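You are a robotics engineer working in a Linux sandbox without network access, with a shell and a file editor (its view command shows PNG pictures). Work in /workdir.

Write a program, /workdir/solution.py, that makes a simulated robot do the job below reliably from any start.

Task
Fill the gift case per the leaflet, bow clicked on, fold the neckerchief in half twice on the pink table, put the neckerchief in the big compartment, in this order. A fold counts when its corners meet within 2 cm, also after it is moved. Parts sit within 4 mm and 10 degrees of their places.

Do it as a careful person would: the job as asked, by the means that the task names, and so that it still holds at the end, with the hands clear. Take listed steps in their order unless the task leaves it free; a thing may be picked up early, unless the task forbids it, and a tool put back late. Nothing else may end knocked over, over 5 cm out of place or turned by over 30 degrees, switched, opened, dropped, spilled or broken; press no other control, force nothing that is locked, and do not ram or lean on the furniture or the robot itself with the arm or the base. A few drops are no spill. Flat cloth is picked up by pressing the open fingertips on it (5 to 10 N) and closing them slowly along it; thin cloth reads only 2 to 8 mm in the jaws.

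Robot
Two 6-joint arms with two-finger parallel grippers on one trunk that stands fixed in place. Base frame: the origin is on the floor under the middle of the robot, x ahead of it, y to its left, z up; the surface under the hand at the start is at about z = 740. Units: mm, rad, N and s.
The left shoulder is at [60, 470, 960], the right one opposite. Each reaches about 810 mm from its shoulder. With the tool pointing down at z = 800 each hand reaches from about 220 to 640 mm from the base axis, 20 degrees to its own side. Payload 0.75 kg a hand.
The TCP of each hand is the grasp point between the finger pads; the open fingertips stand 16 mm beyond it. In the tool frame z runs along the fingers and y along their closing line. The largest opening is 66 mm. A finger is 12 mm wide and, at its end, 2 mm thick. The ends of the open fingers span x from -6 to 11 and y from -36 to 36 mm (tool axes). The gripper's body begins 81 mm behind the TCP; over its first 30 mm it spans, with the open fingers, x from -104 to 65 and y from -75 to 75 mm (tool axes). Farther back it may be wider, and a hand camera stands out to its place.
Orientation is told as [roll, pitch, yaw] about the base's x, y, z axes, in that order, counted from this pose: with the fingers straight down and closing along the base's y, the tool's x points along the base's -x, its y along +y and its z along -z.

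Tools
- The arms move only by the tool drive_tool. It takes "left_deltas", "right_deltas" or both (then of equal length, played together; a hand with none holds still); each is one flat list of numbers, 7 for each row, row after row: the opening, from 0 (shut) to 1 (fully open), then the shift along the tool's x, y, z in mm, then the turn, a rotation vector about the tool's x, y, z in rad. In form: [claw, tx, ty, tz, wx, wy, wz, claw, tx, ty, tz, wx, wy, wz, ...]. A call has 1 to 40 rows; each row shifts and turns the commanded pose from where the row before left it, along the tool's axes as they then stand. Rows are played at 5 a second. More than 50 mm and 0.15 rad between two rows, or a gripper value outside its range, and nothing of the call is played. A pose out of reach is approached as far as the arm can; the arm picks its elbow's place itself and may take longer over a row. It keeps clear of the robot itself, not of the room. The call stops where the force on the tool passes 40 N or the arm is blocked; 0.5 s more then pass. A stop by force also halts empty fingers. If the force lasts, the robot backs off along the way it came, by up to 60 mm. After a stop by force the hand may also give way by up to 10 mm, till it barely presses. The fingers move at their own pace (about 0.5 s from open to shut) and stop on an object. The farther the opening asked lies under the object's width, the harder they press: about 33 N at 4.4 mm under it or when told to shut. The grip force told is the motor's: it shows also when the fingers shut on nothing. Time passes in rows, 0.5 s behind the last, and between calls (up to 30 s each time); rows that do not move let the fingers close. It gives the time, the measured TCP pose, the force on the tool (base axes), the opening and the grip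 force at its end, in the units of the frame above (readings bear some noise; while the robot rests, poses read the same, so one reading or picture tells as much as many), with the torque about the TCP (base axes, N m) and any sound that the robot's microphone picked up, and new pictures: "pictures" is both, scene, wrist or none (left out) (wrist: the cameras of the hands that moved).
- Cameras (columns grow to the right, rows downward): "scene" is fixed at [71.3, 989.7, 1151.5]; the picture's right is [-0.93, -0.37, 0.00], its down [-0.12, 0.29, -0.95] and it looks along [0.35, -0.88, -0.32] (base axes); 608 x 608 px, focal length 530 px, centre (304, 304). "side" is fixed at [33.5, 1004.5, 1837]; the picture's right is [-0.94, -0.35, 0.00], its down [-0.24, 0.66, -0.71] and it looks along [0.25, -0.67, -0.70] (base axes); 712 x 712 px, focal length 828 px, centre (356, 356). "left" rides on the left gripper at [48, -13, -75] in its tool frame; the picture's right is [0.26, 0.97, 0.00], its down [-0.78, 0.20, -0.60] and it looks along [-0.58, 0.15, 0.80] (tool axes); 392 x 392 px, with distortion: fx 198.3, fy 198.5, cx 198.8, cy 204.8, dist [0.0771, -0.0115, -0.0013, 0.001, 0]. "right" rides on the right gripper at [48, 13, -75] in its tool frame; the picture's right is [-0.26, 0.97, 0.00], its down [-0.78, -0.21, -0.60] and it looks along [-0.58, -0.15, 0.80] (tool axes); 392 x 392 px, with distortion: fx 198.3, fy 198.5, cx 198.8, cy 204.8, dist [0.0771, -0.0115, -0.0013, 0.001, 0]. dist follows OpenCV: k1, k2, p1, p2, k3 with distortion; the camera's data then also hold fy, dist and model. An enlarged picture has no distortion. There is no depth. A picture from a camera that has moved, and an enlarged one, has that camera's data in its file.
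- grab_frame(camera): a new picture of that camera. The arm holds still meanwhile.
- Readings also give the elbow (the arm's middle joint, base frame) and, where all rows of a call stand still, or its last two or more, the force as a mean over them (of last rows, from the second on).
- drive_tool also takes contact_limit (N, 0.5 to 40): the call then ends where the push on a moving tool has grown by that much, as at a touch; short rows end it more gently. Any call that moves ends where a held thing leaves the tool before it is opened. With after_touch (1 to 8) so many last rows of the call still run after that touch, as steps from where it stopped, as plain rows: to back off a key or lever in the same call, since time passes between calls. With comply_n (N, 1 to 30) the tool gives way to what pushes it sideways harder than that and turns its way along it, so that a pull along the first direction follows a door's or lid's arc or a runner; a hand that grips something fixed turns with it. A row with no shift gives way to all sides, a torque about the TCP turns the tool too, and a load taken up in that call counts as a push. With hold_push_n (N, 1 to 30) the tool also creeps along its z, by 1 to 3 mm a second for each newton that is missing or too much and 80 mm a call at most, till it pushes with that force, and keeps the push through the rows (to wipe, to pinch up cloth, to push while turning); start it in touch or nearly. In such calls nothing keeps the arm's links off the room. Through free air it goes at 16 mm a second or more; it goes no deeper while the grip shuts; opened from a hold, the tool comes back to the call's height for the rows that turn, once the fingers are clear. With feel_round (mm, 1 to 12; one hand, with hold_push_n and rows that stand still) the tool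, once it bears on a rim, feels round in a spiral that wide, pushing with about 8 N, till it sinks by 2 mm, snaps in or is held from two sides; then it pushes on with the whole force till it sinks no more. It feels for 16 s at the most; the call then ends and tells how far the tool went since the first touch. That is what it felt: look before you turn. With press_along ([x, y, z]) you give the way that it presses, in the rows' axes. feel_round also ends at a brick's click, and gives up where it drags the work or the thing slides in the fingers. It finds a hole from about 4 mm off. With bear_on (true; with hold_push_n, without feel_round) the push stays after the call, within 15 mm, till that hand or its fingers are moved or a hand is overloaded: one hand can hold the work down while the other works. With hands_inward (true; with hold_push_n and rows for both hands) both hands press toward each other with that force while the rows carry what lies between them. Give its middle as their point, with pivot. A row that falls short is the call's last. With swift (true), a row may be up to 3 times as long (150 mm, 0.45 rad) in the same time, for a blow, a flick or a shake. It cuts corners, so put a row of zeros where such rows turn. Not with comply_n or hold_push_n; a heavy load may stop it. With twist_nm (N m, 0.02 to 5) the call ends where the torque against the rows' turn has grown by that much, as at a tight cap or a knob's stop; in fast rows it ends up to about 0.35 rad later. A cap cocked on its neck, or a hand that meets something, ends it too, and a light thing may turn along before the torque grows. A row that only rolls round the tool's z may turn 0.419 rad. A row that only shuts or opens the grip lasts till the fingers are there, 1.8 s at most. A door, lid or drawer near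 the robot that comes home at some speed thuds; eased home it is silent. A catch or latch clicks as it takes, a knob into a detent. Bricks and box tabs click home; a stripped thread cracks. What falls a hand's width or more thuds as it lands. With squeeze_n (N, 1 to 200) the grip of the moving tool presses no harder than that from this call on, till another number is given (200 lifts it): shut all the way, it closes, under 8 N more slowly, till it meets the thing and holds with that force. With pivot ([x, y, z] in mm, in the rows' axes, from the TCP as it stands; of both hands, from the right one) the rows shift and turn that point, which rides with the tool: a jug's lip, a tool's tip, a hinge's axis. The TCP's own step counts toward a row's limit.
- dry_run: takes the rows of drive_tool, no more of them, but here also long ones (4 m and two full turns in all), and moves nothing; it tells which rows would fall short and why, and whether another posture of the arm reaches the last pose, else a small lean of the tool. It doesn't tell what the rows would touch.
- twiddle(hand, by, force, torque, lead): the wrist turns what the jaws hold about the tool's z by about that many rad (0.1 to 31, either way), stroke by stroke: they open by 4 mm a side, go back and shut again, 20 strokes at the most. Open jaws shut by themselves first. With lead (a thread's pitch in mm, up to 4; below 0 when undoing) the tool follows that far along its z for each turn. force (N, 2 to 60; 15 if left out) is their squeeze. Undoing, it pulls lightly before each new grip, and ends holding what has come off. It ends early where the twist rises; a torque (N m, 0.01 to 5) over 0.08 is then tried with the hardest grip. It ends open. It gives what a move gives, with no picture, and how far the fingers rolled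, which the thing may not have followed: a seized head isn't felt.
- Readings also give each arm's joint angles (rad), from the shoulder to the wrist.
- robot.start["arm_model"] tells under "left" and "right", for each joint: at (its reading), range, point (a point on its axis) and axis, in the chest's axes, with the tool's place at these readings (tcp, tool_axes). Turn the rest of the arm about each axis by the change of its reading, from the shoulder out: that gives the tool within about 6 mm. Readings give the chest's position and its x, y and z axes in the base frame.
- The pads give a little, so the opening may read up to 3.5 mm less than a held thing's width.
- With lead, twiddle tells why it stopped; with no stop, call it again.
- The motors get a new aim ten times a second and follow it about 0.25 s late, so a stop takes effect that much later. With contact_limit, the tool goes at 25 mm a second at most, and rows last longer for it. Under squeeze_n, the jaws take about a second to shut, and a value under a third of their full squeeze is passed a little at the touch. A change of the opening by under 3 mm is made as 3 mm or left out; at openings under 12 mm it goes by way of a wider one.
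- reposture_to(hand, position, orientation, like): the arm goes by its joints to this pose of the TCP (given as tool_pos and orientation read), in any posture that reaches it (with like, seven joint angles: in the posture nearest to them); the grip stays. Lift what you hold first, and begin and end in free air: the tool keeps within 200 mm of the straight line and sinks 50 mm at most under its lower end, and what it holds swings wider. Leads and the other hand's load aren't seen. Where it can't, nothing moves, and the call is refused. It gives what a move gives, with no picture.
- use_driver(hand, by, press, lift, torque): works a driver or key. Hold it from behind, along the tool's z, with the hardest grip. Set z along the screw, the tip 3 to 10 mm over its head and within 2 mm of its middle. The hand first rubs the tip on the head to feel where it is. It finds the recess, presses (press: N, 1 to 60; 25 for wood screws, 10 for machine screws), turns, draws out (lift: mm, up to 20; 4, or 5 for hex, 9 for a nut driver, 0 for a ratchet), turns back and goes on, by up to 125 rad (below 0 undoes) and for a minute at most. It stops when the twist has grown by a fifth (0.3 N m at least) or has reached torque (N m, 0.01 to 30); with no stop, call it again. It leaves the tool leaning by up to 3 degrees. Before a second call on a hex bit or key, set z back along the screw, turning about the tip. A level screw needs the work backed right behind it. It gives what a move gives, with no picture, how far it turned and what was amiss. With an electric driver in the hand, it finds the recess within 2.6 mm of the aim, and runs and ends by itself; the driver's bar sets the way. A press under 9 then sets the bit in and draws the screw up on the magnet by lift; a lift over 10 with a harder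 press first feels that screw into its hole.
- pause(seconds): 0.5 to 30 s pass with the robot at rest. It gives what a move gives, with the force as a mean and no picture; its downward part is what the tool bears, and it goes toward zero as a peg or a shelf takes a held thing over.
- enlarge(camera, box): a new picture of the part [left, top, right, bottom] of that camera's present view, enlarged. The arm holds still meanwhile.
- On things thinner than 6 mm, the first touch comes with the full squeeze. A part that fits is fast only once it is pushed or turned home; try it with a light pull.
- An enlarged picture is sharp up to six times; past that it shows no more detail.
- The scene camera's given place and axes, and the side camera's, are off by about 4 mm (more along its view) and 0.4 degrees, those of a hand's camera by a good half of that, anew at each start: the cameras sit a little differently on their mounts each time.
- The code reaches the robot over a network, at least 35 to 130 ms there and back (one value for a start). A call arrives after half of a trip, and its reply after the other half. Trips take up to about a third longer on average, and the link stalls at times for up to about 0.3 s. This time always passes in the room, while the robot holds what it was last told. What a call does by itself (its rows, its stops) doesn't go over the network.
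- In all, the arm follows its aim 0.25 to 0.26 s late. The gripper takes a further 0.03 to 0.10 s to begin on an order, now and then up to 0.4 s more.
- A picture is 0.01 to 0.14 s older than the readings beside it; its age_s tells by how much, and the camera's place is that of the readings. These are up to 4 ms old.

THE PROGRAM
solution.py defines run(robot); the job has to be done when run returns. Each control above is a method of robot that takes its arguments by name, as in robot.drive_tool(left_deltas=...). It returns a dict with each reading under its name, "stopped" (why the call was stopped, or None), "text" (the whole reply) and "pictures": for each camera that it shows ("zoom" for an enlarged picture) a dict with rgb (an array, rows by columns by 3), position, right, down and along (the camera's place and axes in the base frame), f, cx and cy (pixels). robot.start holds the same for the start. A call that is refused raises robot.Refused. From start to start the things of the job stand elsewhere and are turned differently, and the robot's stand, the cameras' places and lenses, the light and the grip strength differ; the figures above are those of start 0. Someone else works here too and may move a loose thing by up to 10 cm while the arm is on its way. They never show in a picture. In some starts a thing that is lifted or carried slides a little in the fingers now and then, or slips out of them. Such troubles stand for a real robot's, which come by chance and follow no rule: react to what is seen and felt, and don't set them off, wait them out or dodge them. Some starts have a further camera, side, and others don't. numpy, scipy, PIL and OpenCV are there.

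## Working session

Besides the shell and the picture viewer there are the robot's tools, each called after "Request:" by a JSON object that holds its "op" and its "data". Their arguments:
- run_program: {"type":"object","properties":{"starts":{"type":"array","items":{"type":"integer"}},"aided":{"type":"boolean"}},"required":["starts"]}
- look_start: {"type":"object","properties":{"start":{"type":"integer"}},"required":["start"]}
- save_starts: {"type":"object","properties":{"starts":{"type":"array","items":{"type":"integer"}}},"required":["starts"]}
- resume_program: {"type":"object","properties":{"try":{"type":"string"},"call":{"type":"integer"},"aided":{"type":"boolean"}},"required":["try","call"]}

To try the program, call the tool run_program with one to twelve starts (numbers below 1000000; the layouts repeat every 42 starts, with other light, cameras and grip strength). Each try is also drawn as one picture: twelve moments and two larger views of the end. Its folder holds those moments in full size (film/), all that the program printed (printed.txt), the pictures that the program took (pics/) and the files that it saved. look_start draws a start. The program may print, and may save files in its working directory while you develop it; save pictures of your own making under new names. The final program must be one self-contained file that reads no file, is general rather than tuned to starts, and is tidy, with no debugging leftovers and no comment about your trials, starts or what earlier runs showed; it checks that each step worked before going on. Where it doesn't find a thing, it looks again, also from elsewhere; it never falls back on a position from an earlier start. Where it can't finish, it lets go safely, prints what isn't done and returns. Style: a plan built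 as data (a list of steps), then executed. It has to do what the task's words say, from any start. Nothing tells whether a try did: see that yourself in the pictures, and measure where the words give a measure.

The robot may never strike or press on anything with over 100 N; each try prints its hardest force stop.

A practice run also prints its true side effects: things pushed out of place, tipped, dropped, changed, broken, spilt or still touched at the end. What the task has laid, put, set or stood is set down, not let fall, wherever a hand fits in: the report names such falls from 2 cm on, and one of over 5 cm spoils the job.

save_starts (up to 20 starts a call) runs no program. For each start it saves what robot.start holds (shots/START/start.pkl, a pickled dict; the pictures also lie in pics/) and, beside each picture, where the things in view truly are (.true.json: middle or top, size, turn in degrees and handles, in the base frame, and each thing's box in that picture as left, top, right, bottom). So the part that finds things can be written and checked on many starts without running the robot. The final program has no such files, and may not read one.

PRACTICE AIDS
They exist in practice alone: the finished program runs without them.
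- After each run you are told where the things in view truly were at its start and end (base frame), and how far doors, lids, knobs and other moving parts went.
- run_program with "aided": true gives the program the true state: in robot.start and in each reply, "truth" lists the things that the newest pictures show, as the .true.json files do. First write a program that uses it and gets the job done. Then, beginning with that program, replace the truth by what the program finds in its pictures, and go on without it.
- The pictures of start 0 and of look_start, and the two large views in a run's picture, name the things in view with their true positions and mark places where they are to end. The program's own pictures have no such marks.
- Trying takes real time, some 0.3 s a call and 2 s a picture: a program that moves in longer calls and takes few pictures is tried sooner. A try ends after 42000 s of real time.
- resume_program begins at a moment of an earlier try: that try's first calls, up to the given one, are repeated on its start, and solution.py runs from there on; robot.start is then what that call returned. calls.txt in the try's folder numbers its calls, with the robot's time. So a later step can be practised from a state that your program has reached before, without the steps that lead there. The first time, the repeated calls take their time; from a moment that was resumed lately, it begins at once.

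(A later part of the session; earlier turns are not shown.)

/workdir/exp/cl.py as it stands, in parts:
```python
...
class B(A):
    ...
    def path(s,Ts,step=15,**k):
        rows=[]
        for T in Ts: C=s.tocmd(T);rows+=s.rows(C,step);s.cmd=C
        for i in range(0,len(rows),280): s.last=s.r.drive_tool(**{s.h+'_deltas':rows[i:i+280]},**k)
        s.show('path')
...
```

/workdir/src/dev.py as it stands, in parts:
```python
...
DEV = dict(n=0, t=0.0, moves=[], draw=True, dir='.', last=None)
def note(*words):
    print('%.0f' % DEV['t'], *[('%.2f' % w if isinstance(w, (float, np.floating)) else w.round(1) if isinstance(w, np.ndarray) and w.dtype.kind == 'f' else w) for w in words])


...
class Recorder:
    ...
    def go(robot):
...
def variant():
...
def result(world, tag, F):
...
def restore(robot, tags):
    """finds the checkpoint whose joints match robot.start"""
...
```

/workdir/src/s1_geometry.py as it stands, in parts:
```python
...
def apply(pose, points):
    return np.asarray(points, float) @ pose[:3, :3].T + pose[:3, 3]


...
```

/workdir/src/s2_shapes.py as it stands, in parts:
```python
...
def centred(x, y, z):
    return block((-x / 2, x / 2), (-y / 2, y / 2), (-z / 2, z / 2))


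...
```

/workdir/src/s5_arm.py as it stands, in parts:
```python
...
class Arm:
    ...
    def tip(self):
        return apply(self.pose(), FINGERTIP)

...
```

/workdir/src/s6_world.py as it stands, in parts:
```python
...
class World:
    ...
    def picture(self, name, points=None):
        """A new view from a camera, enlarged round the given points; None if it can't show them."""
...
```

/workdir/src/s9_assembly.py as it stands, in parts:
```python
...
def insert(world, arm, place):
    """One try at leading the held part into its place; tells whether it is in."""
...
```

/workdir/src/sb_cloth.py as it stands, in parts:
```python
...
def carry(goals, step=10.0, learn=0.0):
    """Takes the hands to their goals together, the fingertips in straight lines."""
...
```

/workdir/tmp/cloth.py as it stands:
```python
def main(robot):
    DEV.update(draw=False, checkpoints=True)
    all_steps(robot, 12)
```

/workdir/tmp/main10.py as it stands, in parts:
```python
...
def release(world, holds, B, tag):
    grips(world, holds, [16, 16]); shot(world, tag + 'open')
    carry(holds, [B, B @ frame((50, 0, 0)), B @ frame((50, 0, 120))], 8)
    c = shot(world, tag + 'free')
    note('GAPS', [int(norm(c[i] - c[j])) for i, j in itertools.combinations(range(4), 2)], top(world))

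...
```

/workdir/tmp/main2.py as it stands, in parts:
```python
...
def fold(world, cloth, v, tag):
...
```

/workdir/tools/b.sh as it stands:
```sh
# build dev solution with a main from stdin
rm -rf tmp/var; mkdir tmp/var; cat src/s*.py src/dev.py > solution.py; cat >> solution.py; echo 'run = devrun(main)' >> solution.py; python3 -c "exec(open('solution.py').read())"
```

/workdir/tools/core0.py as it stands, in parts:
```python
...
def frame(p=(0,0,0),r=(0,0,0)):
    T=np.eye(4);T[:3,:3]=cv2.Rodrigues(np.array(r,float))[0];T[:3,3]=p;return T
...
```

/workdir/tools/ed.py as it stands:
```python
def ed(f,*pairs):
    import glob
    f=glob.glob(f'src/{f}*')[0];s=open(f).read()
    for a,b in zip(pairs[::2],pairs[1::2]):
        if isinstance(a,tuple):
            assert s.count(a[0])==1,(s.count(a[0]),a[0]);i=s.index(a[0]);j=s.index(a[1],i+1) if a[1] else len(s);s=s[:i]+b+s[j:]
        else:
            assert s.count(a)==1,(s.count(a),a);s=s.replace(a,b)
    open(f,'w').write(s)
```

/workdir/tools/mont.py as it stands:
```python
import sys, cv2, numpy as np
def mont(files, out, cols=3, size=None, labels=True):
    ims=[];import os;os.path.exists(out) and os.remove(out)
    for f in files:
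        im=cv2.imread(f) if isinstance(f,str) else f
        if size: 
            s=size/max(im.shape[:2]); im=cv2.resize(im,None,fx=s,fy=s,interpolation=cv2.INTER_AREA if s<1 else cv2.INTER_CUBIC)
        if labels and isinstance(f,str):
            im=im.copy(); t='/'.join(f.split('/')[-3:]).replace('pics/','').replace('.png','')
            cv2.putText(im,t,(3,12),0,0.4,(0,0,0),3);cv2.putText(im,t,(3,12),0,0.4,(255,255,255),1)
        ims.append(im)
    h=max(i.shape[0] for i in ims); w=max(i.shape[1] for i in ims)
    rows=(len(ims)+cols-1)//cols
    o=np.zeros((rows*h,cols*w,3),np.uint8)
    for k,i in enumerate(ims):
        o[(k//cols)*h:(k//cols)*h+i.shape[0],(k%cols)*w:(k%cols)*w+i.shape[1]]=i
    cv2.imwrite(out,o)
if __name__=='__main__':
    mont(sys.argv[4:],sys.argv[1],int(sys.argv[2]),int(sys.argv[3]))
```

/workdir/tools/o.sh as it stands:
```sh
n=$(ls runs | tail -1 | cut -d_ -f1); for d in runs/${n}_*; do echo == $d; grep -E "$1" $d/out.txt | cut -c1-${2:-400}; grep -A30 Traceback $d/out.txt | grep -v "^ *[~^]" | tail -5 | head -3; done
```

View /workdir/tmp/m.png

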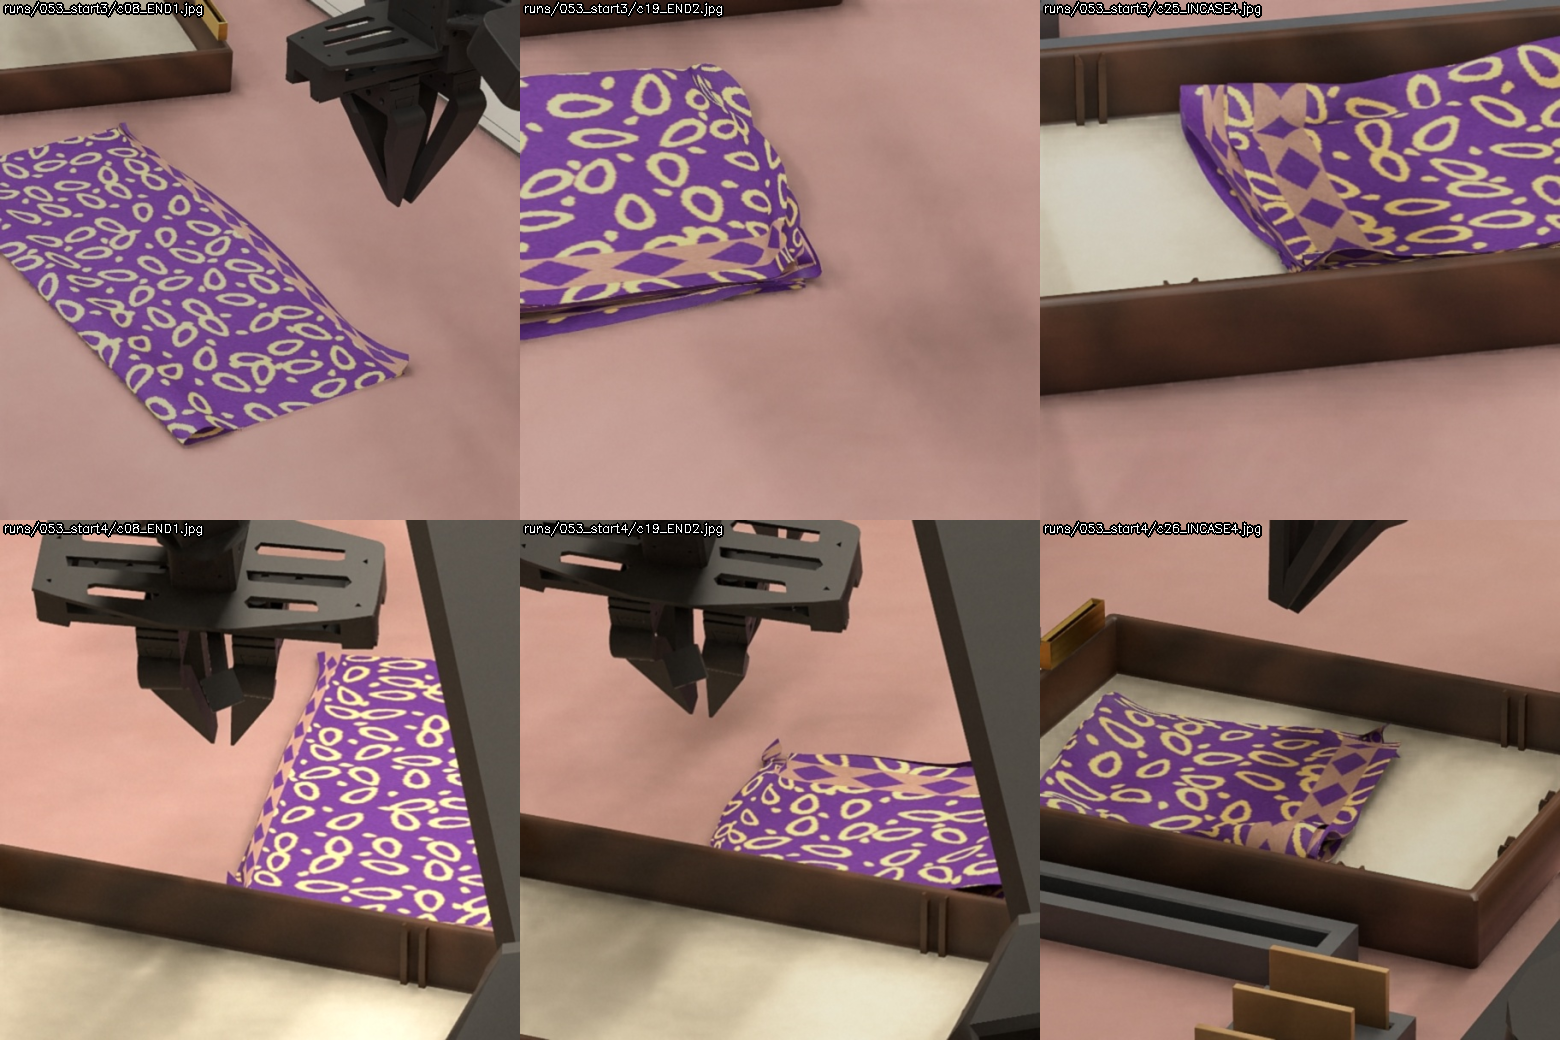

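```bash
cd /workdir; grep -E "OUTLINE|STAGE|SEEN|CORNER" runs/053_start3/out.txt | cut -c1-150; sed -n '90,96p' runs/053_start3/calls.txt | cut -c1-150
cat > tmp/x1.py <<'EOF'
def closeup(world, tag, F, r=40):
    v = world.picture('scene', apply(F, centred(2 * r, 2 * r, r))); DEV['k'] = DEV.get('k', 0) + 1
    if v:
        cv2.imwrite('z%02d_%s.jpg' % (DEV['k'], tag), np.clip(v.rgb[..., ::-1], 0, 255).astype(np.uint8))


def free_go(hem, x, y, z, step=5, arms=None):
    carry({arm: hem.place @ frame((x, y, z)) @ hand for arm, hand in hem.hands.items() if not arms or arm in arms}, step)


def main(robot):
    DEV.update(draw=False, shots=False)
    world, hem = restore(robot, '053_*/cp_over1')
    k = variant()
    F = hem.place @ frame((0, -hem.half - hem.fold.insets["right"], 0))
    hem.go(-6, 0, 2.5 + 1.2 * hem.fold.layers)
    result(world, 'LAND', F); closeup(world, 'land', F)
    release(hem.hands, 7)
    result(world, 'END', F); closeup(world, 'end', F)
    free_go(hem, -30, 0, 30, 12); free_go(hem, -30, 0, 4); free_go(hem, 0, 0, 4, 3)
    note('tips', [apply(inv(F), a.tip()).round() for a in hem.hands])
    result(world, 'MID', F); closeup(world, 'mid', F)
    free_go(hem, 30, 0, 4, 3); free_go(hem, 30, 0, 60, 12)
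    result(world, 'IRON', F); closeup(world, 'iron', F)
EOF
cat tmp/x1.py | sh tools/b.sh
```

```text
90 STAGE [45.3 39.2] -15.85
105 STAGE [-1.4 -1.4] 0.41
110 CORNER right [[0,-1,0]]
117 CORNER left [[-1,-2,0]]
144 SEEN left [[-1,0,0]]
144 SEEN right [[1,-4,0]]
151 SEEN left [[-1,-2,0]]
151 SEEN right [[0,-5,0]]
178 OUTLINE [ 414.5 -261. ] 102.71 [331.4 160.7] [165.2 344.9] 0.93
213 OUTLINE [ 429.7 -277. ] 1.10 [330.5 161.1] [342.8 165.9] 0.93
213 STAGE [-33.8 -45.4] -11.51
234 OUTLINE [ 465.3 -193.5] 13.07 [329.7 160.8] [344.9 165.6] 0.92
234 STAGE [-0.5 -4.5] 0.46
242 CORNER right [[5,-2,9],[-1,3,0]]
250 CORNER left []
278 SEEN left []
278 SEEN right [[-12,-3,10],[-4,-4,0]]
285 SEEN left []
285 SEEN right [[-9,0,10],[-2,0,0]]
313 OUTLINE [ 380.7 -168.9] 6.30 [147.5 159.8] [170.4 159.4] 0.92
318 OUTLINE [ 381.6 -168.8] 6.34 [147.3 160.6] [169.6 159.5] 0.93
318 STAGE [  83.4 -120.3] 96.61
350 OUTLINE [ 427.3 -167.6] -100.78 [145.4 159.9] [159. 170.] 0.91
350 STAGE [ 2.  11.9] -10.51
374 OUTLINE [ 426.7 -167. ] -90.10 [146.5 159.9] [158.2 169.9] 0.92
374 STAGE [-0.4 -2.2] 0.18
90 151.6 s grab_frame
91 151.8 s grab_frame
92 154.3 s drive_tool
93 156.3 s drive_tool
94 157.8 s drive_tool
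95 157.9 s grab_frame
96 159.4 s drive_tool
```

Request:
{"op": "resume_program", "data": {"try": "053_start3", "call": 93, "aided": true}}

```text
start 3: the program ran to its end; ended at 156 s after 0 calls; force stops 0; side effects: wg scarf is still touched; picture: runs/054_start3/film.png
truly, at the start (base frame, mm): long divider middle [468.0, 384.0, 759.0], turned -105.0 degrees; short divider middle [285.0, 333.0, 765.0], turned -90.0 degrees; short divider middle [285.0, 297.0, 765.0], turned -90.0 degrees; short divider middle [285.0, 261.0, 765.0], turned -90.0 degrees; greeting card middle [285.0, 369.0, 767.0], turned 0.0 degrees; soap box middle [658.0, 245.0, 779.0], turned 167.0 degrees; rose water bottle middle [659.0, 353.0, 785.0], turned -116.0 degrees; amber oil bottle middle [554.0, 239.0, 785.0], turned -101.0 degrees; incense box middle [275.0, 497.0, 779.0], turned 113.0 degrees; red bow middle [359.0, 325.0, 752.0], turned -66.0 degrees; neckerchief middle [482.0, -276.0, 740.0], its own corners [[321.0, -97.0, 740.0], [303.0, -437.0, 740.0], [643.0, -455.0, 740.0], [661.0, -115.0, 740.0]], 100% lying open; pink table top [580.0, -70.0, 740.0], turned -90.0 degrees; big compartment top [447.0, 45.0, 746.0], turned -90.0 degrees; gift case middle [415.0, 45.0, 765.0], turned -90.0 degrees
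truly, at the end (base frame, mm): long divider middle [468.0, 384.0, 759.0], turned -105.0 degrees; short divider middle [285.0, 333.0, 765.0], turned -90.0 degrees; short divider middle [285.0, 297.0, 765.0], turned -90.0 degrees; short divider middle [285.0, 261.0, 765.0], turned -90.0 degrees; greeting card middle [285.0, 369.0, 767.0], turned 0.0 degrees; soap box middle [658.0, 245.0, 779.0], turned 167.0 degrees; rose water bottle middle [659.0, 353.0, 785.0], turned -116.0 degrees; amber oil bottle middle [554.0, 239.0, 785.0], turned -101.0 degrees; incense box middle [275.0, 497.0, 779.0], turned 113.0 degrees; red bow middle [359.0, 325.0, 752.0], turned -66.0 degrees; neckerchief middle [417.0, -261.0, 744.0], its own corners [[434.0, -90.0, 774.0], [512.0, -404.0, 776.0], [524.0, -408.0, 740.0], [441.0, -79.0, 740.0]], 48% lying open; pink table top [580.0, -70.0, 740.0], turned -90.0 degrees; big compartment top [428.0, 64.0, 746.0], turned -90.0 degrees; gift case middle [397.0, 65.0, 765.0], turned -90.0 degrees; gift case leaflet middle [781.0, -74.0, 873.0], turned -79.0 degrees
```

```bash
cd /workdir; cat runs/054_start3/out.txt | tail -8; ls runs/053_start3/*.pkl; find / -name "cp_*" -newer src/s1_geometry.py 2>/dev/null | head; ls -la runs/053_start3/*.pkl
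```

```text
  File "solution.py", line 2161, in main
    world, hem = restore(robot, '053_*/cp_over1')
                 ~~~~~~~^^^^^^^^^^^^^^^^^^^^^^^^^
  File "solution.py", line 2139, in restore
    raise Trouble('no checkpoint')
<run_path>.Trouble: no checkpoint

real 0.002111196517944336 cpu 0.340887162
runs/053_start3/log.pkl
runs/053_start3/moves.pkl
-rw-r--r-- 1 agent agent 938712 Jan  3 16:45 runs/053_start3/log.pkl
-rw-r--r-- 1 agent agent      5 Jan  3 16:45 runs/053_start3/moves.pkl
```

```bash
cd /workdir; cat runs/053_start3/printed.txt | tail; ls -la runs/053_start3 | head -20; ls runs/051_*/ | head -40 | tr '\n' ' '; ls tmp/var; find runs -name "*.pkl" -size +2M | head -5
```

```text
total 3520
drwxr-xr-x   2 agent agent    4096 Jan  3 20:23 .
drwxr-xr-x 167 agent agent    4096 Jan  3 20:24 ..
-rw-r--r--   1 agent agent   95875 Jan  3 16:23 c03_up1.jpg
-rw-r--r--   1 agent agent   93938 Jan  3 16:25 c08_END1.jpg
-rw-r--r--   1 agent agent   92586 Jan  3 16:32 c14_up2.jpg
-rw-r--r--   1 agent agent   69953 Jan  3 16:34 c19_END2.jpg
-rw-r--r--   1 agent agent   73167 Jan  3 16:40 c24_FLAT4.jpg
-rw-r--r--   1 agent agent   76473 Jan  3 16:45 c25_INCASE4.jpg
-rw-r--r--   1 agent agent    5039 Jan  1  1970 calls.txt
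-rw-r--r--   1 agent agent 1125285 Jan  1  1970 film.png
-rw-r--r--   1 agent agent  938712 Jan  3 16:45 log.pkl
-rw-r--r--   1 agent agent       5 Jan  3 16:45 moves.pkl
-rw-r--r--   1 agent agent    6645 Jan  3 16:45 out.txt
-rw-r--r--   1 agent agent       0 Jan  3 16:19 printed.txt
-rw-r--r--   1 agent agent    8604 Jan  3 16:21 s01.jpg
-rw-r--r--   1 agent agent   43812 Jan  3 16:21 s02.jpg
-rw-r--r--   1 agent agent   18807 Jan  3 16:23 s04.jpg
-rw-r--r--   1 agent agent   34876 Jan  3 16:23 s05.jpg
-rw-r--r--   1 agent agent   19514 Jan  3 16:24 s06.jpg
runs/051_start1/: c05_1up.jpg c10_1over.jpg c13_1free.jpg calls.txt film.png log.pkl moves.pkl out.txt printed.txt s01.jpg s02.jpg s06.jpg s07.jpg s08.jpg s09.jpg s14.jpg s15.jpg s16.jpg s17.jpg s18.jpg solution.py w03_1r.jpg w04_1l.jpg w11_1freel.jpg w12_1freer.jpg z_1za.jpg  runs/051_start15/: c05_1up.jpg c10_1over.jpg c13_1free.jpg c21_2up.jpg c26_2over.jpg c29_2free.jpg c33_3flat.jpg c34_3over.jpg c35_3free.jpg calls.txt film.png runs/027_start3/shots.pkl
runs/015_start0/survey.pkl
runs/027_start0/shots.pkl
runs/027_start6/shots.pkl
runs/018_start2/survey.pkl
```

```bash
cd /workdir; tail -1 runs/053_start3/out.txt; python3 - <<'EOF'
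import sys; sys.path.insert(0,'tools')
from ed import ed
ed('dev', """            return 'robot' if o is world.robot else known.get(id(o))
""", """            return 'robot' if o is world.robot else 'none' if isinstance(o, np.ndarray) and o.size > 140000 and o is not world.belief.cov else known.get(id(o))
""", "return robot if k == 'robot' else known[k]", "return robot if k == 'robot' else known.get(k)")
EOF
cat tmp/cloth.py | sh tools/b.sh; nproc
```

```text
real 1542.0973908901215 cpu 25.358506062
2
```

Request:
{"op": "run_program", "data": {"starts": [1,3,7,11], "aided": true}}

```text
start 1: the program ran to its end; ended at 377 s after 224 calls; force stops 0; side effects: none; picture: runs/055_start1/film.png
truly, at the start (base frame, mm): long divider middle [415.0, 202.0, 765.0], turned 0.0 degrees; short divider middle [285.0, 333.0, 765.0], turned -90.0 degrees; short divider middle [285.0, 297.0, 765.0], turned -90.0 degrees; short divider middle [285.0, 261.0, 765.0], turned -90.0 degrees; greeting card middle [285.0, 369.0, 767.0], turned 0.0 degrees; soap box middle [642.0, 387.0, 779.0], turned -51.0 degrees; rose water bottle middle [327.0, 462.0, 785.0], turned -22.0 degrees; amber oil bottle middle [364.0, 338.0, 785.0], turned 147.0 degrees; incense box middle [543.0, 365.0, 779.0], turned -153.0 degrees; red bow middle [650.0, 154.0, 752.0], turned 178.0 degrees; neckerchief middle [415.0, -256.0, 740.0], its own corners [[257.0, -75.0, 740.0], [234.0, -414.0, 740.0], [573.0, -437.0, 740.0], [596.0, -98.0, 740.0]], 100% lying open; pink table top [580.0, -70.0, 740.0], turned -90.0 degrees; big compartment top [447.0, 45.0, 746.0], turned -90.0 degrees; gift case middle [415.0, 45.0, 765.0], turned -90.0 degrees
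truly, at the end (base frame, mm): long divider middle [415.0, 202.0, 765.0], turned 0.0 degrees; short divider middle [285.0, 333.0, 765.0], turned -90.0 degrees; short divider middle [285.0, 297.0, 765.0], turned -90.0 degrees; short divider middle [285.0, 261.0, 765.0], turned -90.0 degrees; greeting card middle [285.0, 369.0, 767.0], turned 0.0 degrees; soap box middle [642.0, 387.0, 779.0], turned -51.0 degrees; rose water bottle middle [327.0, 462.0, 785.0], turned -22.0 degrees; amber oil bottle middle [364.0, 338.0, 785.0], turned 147.0 degrees; incense box middle [543.0, 365.0, 779.0], turned -153.0 degrees; red bow middle [650.0, 154.0, 752.0], turned 178.0 degrees; neckerchief middle [421.0, 80.0, 748.0], its own corners [[349.0, 28.0, 746.0], [359.0, 15.0, 758.0], [352.0, 14.0, 749.0], [357.0, 26.0, 746.0]], 22% lying open; pink table top [580.0, -70.0, 740.0], turned -90.0 degrees; big compartment top [427.0, 67.0, 746.0], turned -90.0 degrees; gift case middle [395.0, 67.0, 765.0], turned -90.0 degrees; gift case leaflet middle [800.0, -11.0, 873.0], turned -89.0 degrees

start 3: the program ran to its end; ended at 409 s after 231 calls; force stops 0; side effects: none; picture: runs/055_start3/film.png
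truly, at the start (base frame, mm): long divider middle [468.0, 384.0, 759.0], turned -105.0 degrees; short divider middle [285.0, 333.0, 765.0], turned -90.0 degrees; short divider middle [285.0, 297.0, 765.0], turned -90.0 degrees; short divider middle [285.0, 261.0, 765.0], turned -90.0 degrees; greeting card middle [285.0, 369.0, 767.0], turned 0.0 degrees; soap box middle [658.0, 245.0, 779.0], turned 167.0 degrees; rose water bottle middle [659.0, 353.0, 785.0], turned -116.0 degrees; amber oil bottle middle [554.0, 239.0, 785.0], turned -101.0 degrees; incense box middle [275.0, 497.0, 779.0], turned 113.0 degrees; red bow middle [359.0, 325.0, 752.0], turned -66.0 degrees; neckerchief middle [482.0, -276.0, 740.0], its own corners [[321.0, -97.0, 740.0], [303.0, -437.0, 740.0], [643.0, -455.0, 740.0], [661.0, -115.0, 740.0]], 100% lying open; pink table top [580.0, -70.0, 740.0], turned -90.0 degrees; big compartment top [447.0, 45.0, 746.0], turned -90.0 degrees; gift case middle [415.0, 45.0, 765.0], turned -90.0 degrees
truly, at the end (base frame, mm): long divider middle [468.0, 384.0, 759.0], turned -105.0 degrees; short divider middle [285.0, 333.0, 765.0], turned -90.0 degrees; short divider middle [285.0, 297.0, 765.0], turned -90.0 degrees; short divider middle [285.0, 261.0, 765.0], turned -90.0 degrees; greeting card middle [285.0, 369.0, 767.0], turned 0.0 degrees; soap box middle [658.0, 245.0, 779.0], turned 167.0 degrees; rose water bottle middle [659.0, 353.0, 785.0], turned -116.0 degrees; amber oil bottle middle [554.0, 239.0, 785.0], turned -101.0 degrees; incense box middle [275.0, 497.0, 779.0], turned 113.0 degrees; red bow middle [359.0, 325.0, 752.0], turned -66.0 degrees; neckerchief middle [433.0, 73.0, 750.0], its own corners [[375.0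, -1.0, 747.0], [386.0, 4.0, 757.0], [378.0, -3.0, 752.0], [381.0, 0.0, 746.0]], 22% lying open; pink table top [580.0, -70.0, 740.0], turned -90.0 degrees; big compartment top [428.0, 64.0, 746.0], turned -90.0 degrees; gift case middle [397.0, 64.0, 765.0], turned -90.0 degrees; gift case leaflet middle [781.0, -74.0, 873.0], turned -79.0 degrees

start 7: the program ran to its end; ended at 477 s after 274 calls; force stops 0; side effects: none; picture: runs/055_start7/film.png
truly, at the start (base frame, mm): long divider middle [415.0, 202.0, 765.0], turned 0.0 degrees; short divider middle [285.0, 333.0, 765.0], turned -90.0 degrees; short divider middle [285.0, 297.0, 765.0], turned -90.0 degrees; short divider middle [285.0, 261.0, 765.0], turned -90.0 degrees; greeting card middle [285.0, 369.0, 767.0], turned 0.0 degrees; soap box middle [471.0, 279.0, 779.0], turned 174.0 degrees; rose water bottle middle [379.0, 380.0, 785.0], turned -135.0 degrees; amber oil bottle middle [669.0, 220.0, 785.0], turned -114.0 degrees; incense box middle [470.0, 474.0, 779.0], turned -65.0 degrees; red bow middle [510.0, 358.0, 752.0], turned -21.0 degrees; neckerchief middle [431.0, -298.0, 740.0], its own corners [[276.0, -114.0, 740.0], [247.0, -453.0, 740.0], [586.0, -482.0, 740.0], [615.0, -143.0, 740.0]], 100% lying open; pink table top [580.0, -70.0, 740.0], turned -90.0 degrees; big compartment top [447.0, 45.0, 746.0], turned -90.0 degrees; gift case middle [415.0, 45.0, 765.0], turned -90.0 degrees
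truly, at the end (base frame, mm): long divider middle [415.0, 202.0, 765.0], turned 0.0 degrees; short divider middle [285.0, 333.0, 765.0], turned -90.0 degrees; short divider middle [285.0, 297.0, 765.0], turned -90.0 degrees; short divider middle [285.0, 261.0, 765.0], turned -90.0 degrees; greeting card middle [285.0, 369.0, 767.0], turned 0.0 degrees; soap box middle [471.0, 279.0, 779.0], turned 174.0 degrees; rose water bottle middle [379.0, 380.0, 785.0], turned -135.0 degrees; amber oil bottle middle [669.0, 220.0, 785.0], turned -114.0 degrees; incense box middle [470.0, 474.0, 779.0], turned -65.0 degrees; red bow middle [510.0, 358.0, 752.0], turned -21.0 degrees; neckerchief middle [419.0, 60.0, 750.0], its own corners [[379.0, -20.0, 750.0], [376.0, -10.0, 764.0], [356.0, 8.0, 750.0], [381.0, -13.0, 746.0]], 19% lying open; pink table top [580.0, -70.0, 740.0], turned -90.0 degrees; big compartment top [426.0, 69.0, 746.0], turned -90.0 degrees; gift case middle [394.0, 70.0, 765.0], turned -90.0 degrees; gift case leaflet middle [771.0, -46.0, 873.0], turned -81.0 degrees

start 11: the program ran to its end; ended at 401 s after 237 calls; force stops 0; side effects: none; picture: runs/055_start11/film.png
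truly, at the start (base frame, mm): long divider middle [415.0, 202.0, 765.0], turned 0.0 degrees; short divider middle [285.0, 333.0, 765.0], turned -90.0 degrees; short divider middle [285.0, 297.0, 765.0], turned -90.0 degrees; short divider middle [285.0, 261.0, 765.0], turned -90.0 degrees; greeting card middle [285.0, 369.0, 767.0], turned 0.0 degrees; soap box middle [551.0, 257.0, 779.0], turned 176.0 degrees; rose water bottle middle [300.0, 423.0, 785.0], turned -16.0 degrees; amber oil bottle middle [443.0, 290.0, 785.0], turned -166.0 degrees; incense box middle [514.0, 453.0, 779.0], turned 153.0 degrees; red bow middle [519.0, 362.0, 752.0], turned -11.0 degrees; neckerchief middle [414.0, -343.0, 740.0], its own corners [[303.0, -130.0, 740.0], [201.0, -454.0, 740.0], [525.0, -556.0, 740.0], [627.0, -232.0, 740.0]], 100% lying open; pink table top [580.0, -70.0, 740.0], turned -90.0 degrees; big compartment top [447.0, 45.0, 746.0], turned -90.0 degrees; gift case middle [415.0, 45.0, 765.0], turned -90.0 degrees; gift case leaflet middle [750.0, 93.0, 873.0], turned -73.0 degrees
truly, at the end (base frame, mm): long divider middle [415.0, 202.0, 765.0], turned 0.0 degrees; short divider middle [285.0, 333.0, 765.0], turned -90.0 degrees; short divider middle [285.0, 297.0, 765.0], turned -90.0 degrees; short divider middle [285.0, 261.0, 765.0], turned -90.0 degrees; greeting card middle [285.0, 369.0, 767.0], turned 0.0 degrees; soap box middle [551.0, 257.0, 779.0], turned 176.0 degrees; rose water bottle middle [300.0, 423.0, 785.0], turned -16.0 degrees; amber oil bottle middle [443.0, 290.0, 785.0], turned -166.0 degrees; incense box middle [514.0, 453.0, 779.0], turned 153.0 degrees; red bow middle [519.0, 362.0, 752.0], turned -11.0 degrees;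 neckerchief middle [423.0, 74.0, 749.0], its own corners [[349.0, 19.0, 746.0], [360.0, 15.0, 761.0], [356.0, 9.0, 756.0], [355.0, 15.0, 746.0]], 21% lying open; pink table top [580.0, -70.0, 740.0], turned -90.0 degrees; big compartment top [425.0, 65.0, 746.0], turned -90.0 degrees; gift case middle [394.0, 65.0, 765.0], turned -90.0 degrees; gift case leaflet middle [750.0, 93.0, 873.0], turned -73.0 degrees
```

```bash
cd /workdir; sh tools/o.sh 'TEST.*0\.0|END|HELD2|INCASE|TROUBLE|CHECKP|real' 100; ls -la runs/055_start3/*.pkl
```

```text
== runs/055_start1
145 CHECKPOINT over1 93
152 END1 gap 11 xy 9 [[9,330,7],[5,2,0],[0,-3,0],[2,336,0]] 7 0.50
165 CHECKPOINT fold1 106
248 HELD2 [[-8,-17,1],[-2,-22,2]] [] 19 15
265 CHECKPOINT over2 164
273 END2 gap 20 xy 16 [[-8,-1,0],[4,9,13],[-1,0,4],[-4,7,0]] 18 0.23
286 CHECKPOINT fold2 177
344 CHECKPOINT ready 207
377 INCASE4 gap 20 xy 16 [[42,-77,6],[55,-67,18],[56,-74,9],[44,-69,6]] 25 0.22
real 1390.1232545375824 cpu 20.637877347
== runs/055_start11
157 CHECKPOINT over1 102
168 END1 gap 10 xy 10 [[6,333,3],[3,4,6],[-2,0,0],[0,340,0]] 10 0.50
181 CHECKPOINT fold1 115
266 HELD2 [[-8,-12,1],[-3,-17,1]] [] 27 18
283 CHECKPOINT over2 177
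295 END2 gap 17 xy 10 [[-4,2,0],[0,11,13],[-6,6,5],[-2,7,0]] 13 0.24
308 CHECKPOINT fold2 190
367 CHECKPOINT ready 219
401 INCASE4 gap 19 xy 12 [[48,-76,6],[52,-65,21],[58,-69,16],[52,-70,6]] 31 0.21
real 1458.7165253162384 cpu 20.834204029
== runs/055_start3
156 CHECKPOINT over1 94
164 END1 gap 10 xy 8 [[1,335,9],[7,3,1],[0,-1,0],[-1,339,0]] 9 0.50
177 CHECKPOINT fold1 107
267 HELD2 [[-6,-15,0],[-2,-18,3]] [] 23 15
286 CHECKPOINT over2 170
298 END2 gap 11 xy 7 [[-2,6,1],[-3,13,9],[2,8,6],[-2,10,0]] 13 0.24
312 CHECKPOINT fold2 183
374 CHECKPOINT ready 214
409 INCASE4 gap 16 xy 12 [[66,-53,7],[61,-42,17],[68,-50,12],[65,-47,6]] 34 0.22
real 1808.027948141098 cpu 21.642804508
== runs/055_start7
156 CHECKPOINT over1 102
164 END1 gap 11 xy 9 [[2,335,4],[6,5,6],[-3,1,0],[-1,340,0]] 13 0.46
176 CHECKPOINT fold1 115
262 HELD2 [[-12,-25,0],[-2,-17,-1]] [] 22 20
280 CHECKPOINT over2 177
292 END2 gap 21 xy 12 [[6,1,0],[-1,0,19],[-3,9,10],[5,5,0]] 32 0.21
302 CHECKPOINT fold2 190
364 CHECKPOINT ready 218
382 TEST ['r'] [0.0]
382 TROUBLE the fingers have no hold of the neckerchief
443 CHECKPOINT ready 256
477 INCASE4 gap 36 xy 36 [[88,-47,10],[78,-50,24],[60,-70,10],[81,-45,6]] 37 0.19
real 1590.5053327083588 cpu 21.214828704
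-rw-r--r-- 1 agent agent 533471 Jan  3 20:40 runs/055_start3/cp_fold1.pkl
-rw-r--r-- 1 agent agent 533471 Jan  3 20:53 runs/055_start3/cp_fold2.pkl
-rw-r--r-- 1 agent agent 532750 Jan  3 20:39 runs/055_start3/cp_over1.pkl
-rw-r--r-- 1 agent agent 534034 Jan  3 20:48 runs/055_start3/cp_over2.pkl
-rw-r--r-- 1 agent agent 533471 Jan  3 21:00 runs/055_start3/cp_ready.pkl
-rw-r--r-- 1 agent agent 949646 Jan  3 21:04 runs/055_start3/log.pkl
-rw-r--r-- 1 agent agent      5 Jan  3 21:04 runs/055_start3/moves.pkl
```

```bash
cd /workdir; sed -i "s/053_\*\/cp_over1/055_*\/cp_over2/; s/-30, 0, 4)/-30, 0, 6)/; s/0, 0, 4, 3)/0, 0, 5, 3)/g" tmp/x1.py; cat tmp/x1.py | sh tools/b.sh
```

```text
(no output)
```

Request:
{"op": "resume_program", "data": {"try": "055_start1", "call": 164, "aided": true}}

```text
start 1: the program ran to its end; ended at 285 s after 17 calls; force stops 0; side effects: none; picture: runs/056_start1/film.png
truly, at the start (base frame, mm): long divider middle [415.0, 202.0, 765.0], turned 0.0 degrees; short divider middle [285.0, 333.0, 765.0], turned -90.0 degrees; short divider middle [285.0, 297.0, 765.0], turned -90.0 degrees; short divider middle [285.0, 261.0, 765.0], turned -90.0 degrees; greeting card middle [285.0, 369.0, 767.0], turned 0.0 degrees; soap box middle [642.0, 387.0, 779.0], turned -51.0 degrees; rose water bottle middle [327.0, 462.0, 785.0], turned -22.0 degrees; amber oil bottle middle [364.0, 338.0, 785.0], turned 147.0 degrees; incense box middle [543.0, 365.0, 779.0], turned -153.0 degrees; red bow middle [650.0, 154.0, 752.0], turned 178.0 degrees; neckerchief middle [415.0, -256.0, 740.0], its own corners [[257.0, -75.0, 740.0], [234.0, -414.0, 740.0], [573.0, -437.0, 740.0], [596.0, -98.0, 740.0]], 100% lying open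; pink table top [580.0, -70.0, 740.0], turned -90.0 degrees; big compartment top [447.0, 45.0, 746.0], turned -90.0 degrees; gift case middle [415.0, 45.0, 765.0], turned -90.0 degrees
truly, at the end (base frame, mm): long divider middle [415.0, 202.0, 765.0], turned 0.0 degrees; short divider middle [285.0, 333.0, 765.0], turned -90.0 degrees; short divider middle [285.0, 297.0, 765.0], turned -90.0 degrees; short divider middle [285.0, 261.0, 765.0], turned -90.0 degrees; greeting card middle [285.0, 369.0, 767.0], turned 0.0 degrees; soap box middle [642.0, 387.0, 779.0], turned -51.0 degrees; rose water bottle middle [327.0, 462.0, 785.0], turned -22.0 degrees; amber oil bottle middle [364.0, 338.0, 785.0], turned 147.0 degrees; incense box middle [543.0, 365.0, 779.0], turned -153.0 degrees; red bow middle [650.0, 154.0, 752.0], turned 178.0 degrees; neckerchief middle [398.0, -157.0, 743.0], its own corners [[455.0, -225.0, 740.0], [472.0, -215.0, 754.0], [466.0, -223.0, 744.0], [459.0, -217.0, 740.0]], 24% lying open; pink table top [580.0, -70.0, 740.0], turned -90.0 degrees; big compartment top [427.0, 67.0, 746.0], turned -90.0 degrees; gift case middle [395.0, 67.0, 765.0], turned -90.0 degrees; gift case leaflet middle [800.0, -11.0, 873.0], turned -89.0 degrees
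```

```bash
cd /workdir; sh tools/o.sh . 150; python3 tools/mont.py tmp/m.png 4 400 runs/056_*/z*.jpg
```

```text
== runs/056_start1
265 RESTORED ['055_start1', 'cp_over2.pkl']
265 VARIANT 0
266 LAND2 gap 11 xy 9 [[-8,-1,2],[-13,7,7],[-7,1,8],[-5,6,0]] 18 0.22
273 END2 gap 18 xy 13 [[-8,-1,0],[2,8,12],[-2,0,3],[-4,7,0]] 18 0.23
280 tips [array([ 0., 21.,  5.]), array([  2., 132.,   8.])]
280 MID2 gap 18 xy 15 [[-9,-4,0],[2,6,11],[-1,-3,4],[-4,3,0]] 18 0.24
285 IRON2 gap 24 xy 20 [[-9,-4,0],[9,4,14],[2,-3,4],[-4,3,0]] 18 0.24
real 93.3929488658905 cpu 1.055948726
```

View /workdir/tmp/m.png

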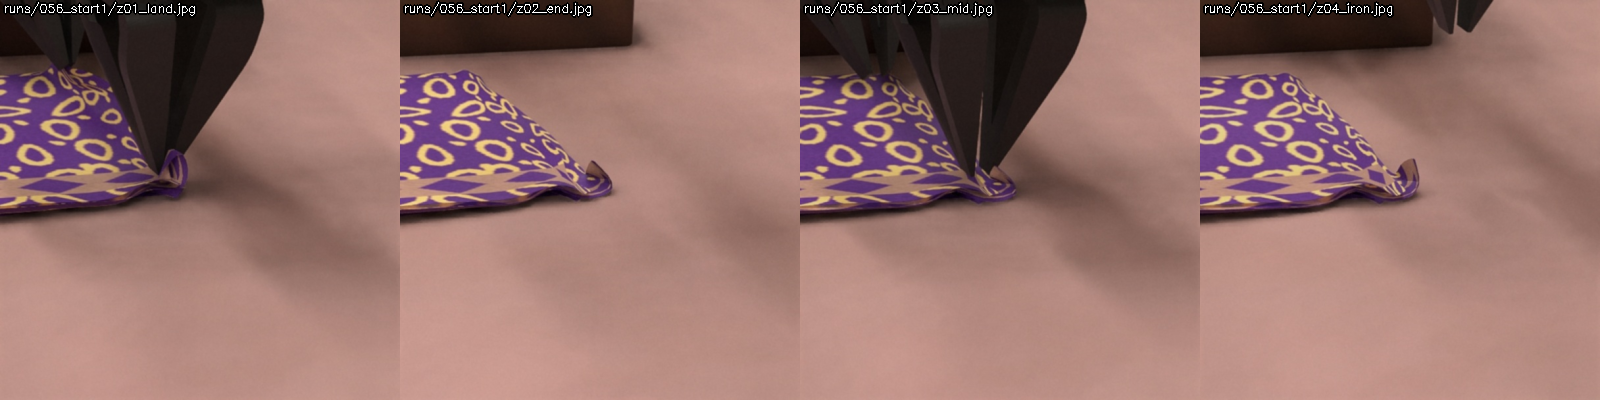

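```bash
cd /workdir; ls -t tmp/*.py exp/* | head -50 | tr '\n' ' '; echo; for n in 028 030 032 033 034 035 036 037 038 039 040 041 042 043 044; do d=$(ls -d runs/${n}_* | head -1); echo $n $(ls -d runs/${n}_* | wc -l) $(awk '/^def devrun/{f=1} f&&/^def /{print $2}' $d/solution.py | cut -d'(' -f1 | grep -vE "devrun|compare|true_misfit|all_steps|draw_sil|^main" | tr '\n' ' '); done
```

```text
tmp/x1.py tmp/cloth.py tmp/main17.py tmp/fold.py tmp/main16.py tmp/cc.py tmp/map.py tmp/main15.py tmp/main14.py tmp/common.py tmp/main13.py tmp/sa_old.py tmp/main12.py tmp/main11.py tmp/main10.py tmp/main9.py tmp/main8.py tmp/main7.py tmp/main6.py tmp/main5.py tmp/main4.py tmp/main3.py tmp/main2.py tmp/pc.py tmp/main1.py tmp/c1.py tmp/tr.py tmp/mem.py tmp/bow2.py tmp/kp.py tmp/bow.py tmp/b.py tmp/f2.py tmp/c3.py tmp/c2.py tmp/a.py tmp/c.py tmp/f.py exp/cl.py tmp/p.py exp/kin.py tmp/k.py exp/base.py 
028 2 snap _develop _fit see variant grips top
030 4 snap _develop _fit see variant grips top
032 4 snap _develop _fit see variant grips top local locate shot take_crease lay
033 2 snap _develop _fit see variant grips top
034 3 snap _develop _fit see variant grips top
035 4 snap _develop _fit see variant grips top local shot quick straddle over
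036 4 snap _develop _fit see variant grips top local shot quick straddle locate corner_hand take_side release fold
037 4 snap _develop _fit see variant grips top local shot quick straddle locate corner_hand take_side release fold
038 4 snap _develop _fit see variant grips top local shot quick straddle locate setup gaps end_hand take_crease lay
039 2 snap _develop _fit see variant grips top local shot quick straddle locate setup gaps flatview
040 2 snap _develop _fit see variant grips top shot locate setup gaps pinch fold stow
041 2 snap _develop _fit see variant grips top shot locate setup gaps quick wrist
042 4 snap _develop _fit see variant grips top shot locate setup gaps quick wrist true rel straddle fold stow
043 4 snap _develop _fit see variant grips top shot locate setup gaps quick wrist true filled rel straddle fold stow stage
044 4 snap _develop _fit see variant grips top shot locate setup gaps quick wrist true filled rel straddle fold stow stage
```

```bash
cd /workdir; d=$(ls -d runs/038_* | head -1); awk '/^def end_hand/{f=1} f' $d/solution.py | cut -c1-170; for d in runs/038_*; do echo == $d; grep -vE "candidate|settle|ERR|touch" $d/out.txt | cut -c1-170 | tail -12; done
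```

```text
def end_hand(arm, x, y, slant, lean, roll=0):
    s = np.sign(SHOULDERS[arm.side][1])
    return frame((x, s * y, 0), (0, 0, s * slant)) @ frame(turn=(0, roll, 0)) @ crease_hand(arm, 0, lean)

def take_crease(world, cloth, style, tag):
    L, R = world.arms['left'], world.arms['right']; hy = cloth.shape.high[1]; B = cloth.pose(); H, holds, ops = {}, {}, {}
    least = 0.5 if hy < 100 else 0
    for a, (slant, op) in zip((R, L), style):
        slant = np.radians(slant); y = hy + 8 - op / 2 * np.sin(slant) if slant else hy - 14
        x = 4 / np.tan(slant) if slant else 0; roll = 0.7 / op if slant else 0; lo = least * (slant < 1.5)
        lean = next(l for l in np.arange(lo, 1, 0.02) if a.reaches(B @ frame((3, -8, 30)) @ end_hand(a, x, y, slant, l), 0.05))
        H[a] = end_hand(a, x, y, slant, lean, roll); ops[a] = a.grip = op
        holds[a] = end_hand(a, 0, y - op / 2 * np.sin(slant) * 0.7, slant, lo)
        travel(world, a, lean_into_reach(a, raised(B @ H[a], 80)))
    B = locate(world, cloth); shot(world, tag + 'flat')
    for a, (slant, op) in zip((L, R), style[::-1]):
        for k in range(4):
            a.grip = op if slant or not k else 40; a.move(raised(B @ H[a], 28), step=15); a.resync(); press_on(a, B @ H[a], 6)
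            gather([a], 6); o = a.tool.opening
            try: a.move(raised(a.pose(), 20), step=5); a.move(raised(a.pose(), -17), step=5)
            except Trouble: pass
            note('TEST', tag, a.side, slant, o, a.tool.opening, top(world))
            if a.tool.opening > 0.5: break
        if a is L: B = B @ frame((0, op / 2 * np.sin(np.radians(slant)), 0))
        if a is L and style[0][0]: L.move(frame(B[:3, 1] * -0.1) @ L.pose())
    shot(world, tag + 'held')
    return B, holds

def lay(world, holds, A, tag):
    at = lambda x, h: frame((x, A[1, 3], 740 + h))
    carry(holds, [A, raised(A, 50), raised(A, 185), at(215, 175)]); shot(world, tag + 'hang')
    carry(holds, [at(215, 175), at(290, 138), at(370, 105)], 10); shot(world, tag + 'trail')
    carry(holds, [at(370, 105), at(435, 50), at(470, 10)], 10); shot(world, tag + 'laid')
    grips(world, holds, [18, 18])
    carry(holds, [at(470, 10), at(485, 22), at(485, 120)])
    gaps(world, shot(world, tag + 'free'))
    return at(395, 0)

STYLES = [((0, 66), (0, 66)), ((45, 50), (45, 50)), ((25, 60), (25, 60)), ((90, 40), (45, 50))]
def main(robot):
    v = variant(); world, cloth, L, R = setup(robot)
    edge = min(world.case.pose()[1, 3] - 107 - 46, 20)
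    goal = frame((410, edge - 168, 740)); slide(world, cloth, goal @ yawed(0.3 * turn_of(inv(cloth.pose()) @ goal)[2]))
    T = lay(world, *take_crease(world, cloth, STYLES[v], '1')[::-1], '1')
    cloth.shape = HALF_CLOTH; cloth.put(None, T @ yawed(-QUARTER), on_table(10, 0.05)); locate(world, cloth); park(world, L)
    slide(world, cloth, frame((430, edge - 130, 740)), (120, 15, 0)); R.move(within_reach(R, raised(R.pose(), 120)), step=25); locate(world, cloth)
    slide(world, cloth, frame((410, edge - 83, 740)), (0, 15, 0))
    T = lay(world, *take_crease(world, cloth, STYLES[v], '2')[::-1], '2')
run = devrun(main)
== runs/038_start1
    ~~~~~~~~~~~^^^^^^^^^^^^^^^^^^^^^^^^^^^^^^^^^^^^^^^^^^^^^^^^^^^^^^^^^^^^^^^^^^^^^^^^^^^^^^^^^^^^^^^^^^^
  File "solution.py", line 770, in follow
    drive({self: path}, {self: grips}, **options)
    ~~~~~^^^^^^^^^^^^^^^^^^^^^^^^^^^^^^^^^^^^^^^^
  File "solution.py", line 823, in drive
    play(rows, **options)
    ~~~~^^^^^^^^^^^^^^^^^
  File "solution.py", line 839, in play
    raise Trouble("the arm was stopped")
<run_path>.Trouble: the arm was stopped

real 852.9035573005676 cpu 35.523795874
== runs/038_start15
254 TEST 2 left 0 0.00 0.00 15
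268 TEST 2 left 0 0.00 0.00 15
283 TEST 2 left 0 0.00 0.00 15
298 TEST 2 left 0 0.00 0.00 15
318 TEST 2 right 0 2.60 1.90 32
318 SEE 2held [[269, -257, 1], [512, -271, 1], [502, -279, 0], [262, -242, 0]] 0.39 32.00 [0.0, 1.9] {}
325 SEE 2hang [[184, -290, 69], [246, -272, 64], [207, -299, 75], [196, -280, 53]] 0.12 195.00 [0.0, 1.9] {}
330 SEE 2trail [[282, -282, 28], [306, -274, 22], [302, -297, 30], [275, -270, 19]] 0.16 126.00 [0.0, 1.9] {}
334 SEE 2laid [[372, -308, 6], [381, -288, 0], [388, -311, 7], [354, -291, 1]] 0.20 36.00 [0.0, 1.9] {}
339 SEE 2free [[370, -308, 2], [380, -288, 0], [387, -312, 3], [353, -291, 2]] 0.21 38.00 [17.9, 17.9] {}
339 GAPS [22, 17, 24, 25, 27, 39] 38
real 820.0841805934906 cpu 40.035515147
== runs/038_start3
    ~~~~~^^^^^^^^^^^^^^^^^^^^^^^^^^^^^^^^^^^^^^^^^^^^^^^^^^^^^^^^^
  File "solution.py", line 1571, in carry
    drive(paths, {})
    ~~~~~^^^^^^^^^^^
  File "solution.py", line 823, in drive
    play(rows, **options)
    ~~~~^^^^^^^^^^^^^^^^^
  File "solution.py", line 839, in play
    raise Trouble("the arm was stopped")
<run_path>.Trouble: the arm was stopped

real 992.7940936088562 cpu 35.213743225
== runs/038_start7
281 TEST 2 right 90 0.00 0.00 33
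294 TEST 2 right 90 0.00 0.00 32
311 STOP ['stopped in row 4 (right hand): the held thing left the tool; the commanded pose is now the measured one']
311 TEST 2 right 90 2.90 0.00 28
324 TEST 2 right 90 0.00 0.00 29
324 SEE 2held [[315, -204, 0], [582, -207, 0], [604, -161, 0], [274, -121, 0]] 0.43 29.00 [1.9, 0.0] {}
331 SEE 2hang [[207, -99, 0], [225, -151, 17], [244, -91, 7], [220, 3, 22]] 0.13 190.00 [1.9, 0.0] {}
336 SEE 2trail [[263, -95, 0], [315, -147, 1], [288, -74, 0], [241, 5, 24]] 0.18 124.00 [1.9, 0.0] {}
340 SEE 2laid [[303, -109, 5], [332, -166, 6], [318, -61, 9], [338, -14, 36]] 0.19 60.00 [1.9, 0.0] {}
345 SEE 2free [[309, -112, 1], [340, -170, 4], [322, -64, 8], [339, -8, 34]] 0.20 60.00 [17.9, 17.9] {}
345 GAPS [65, 50, 113, 107, 164, 64] 60
real 996.6173233985901 cpu 39.650009632
```

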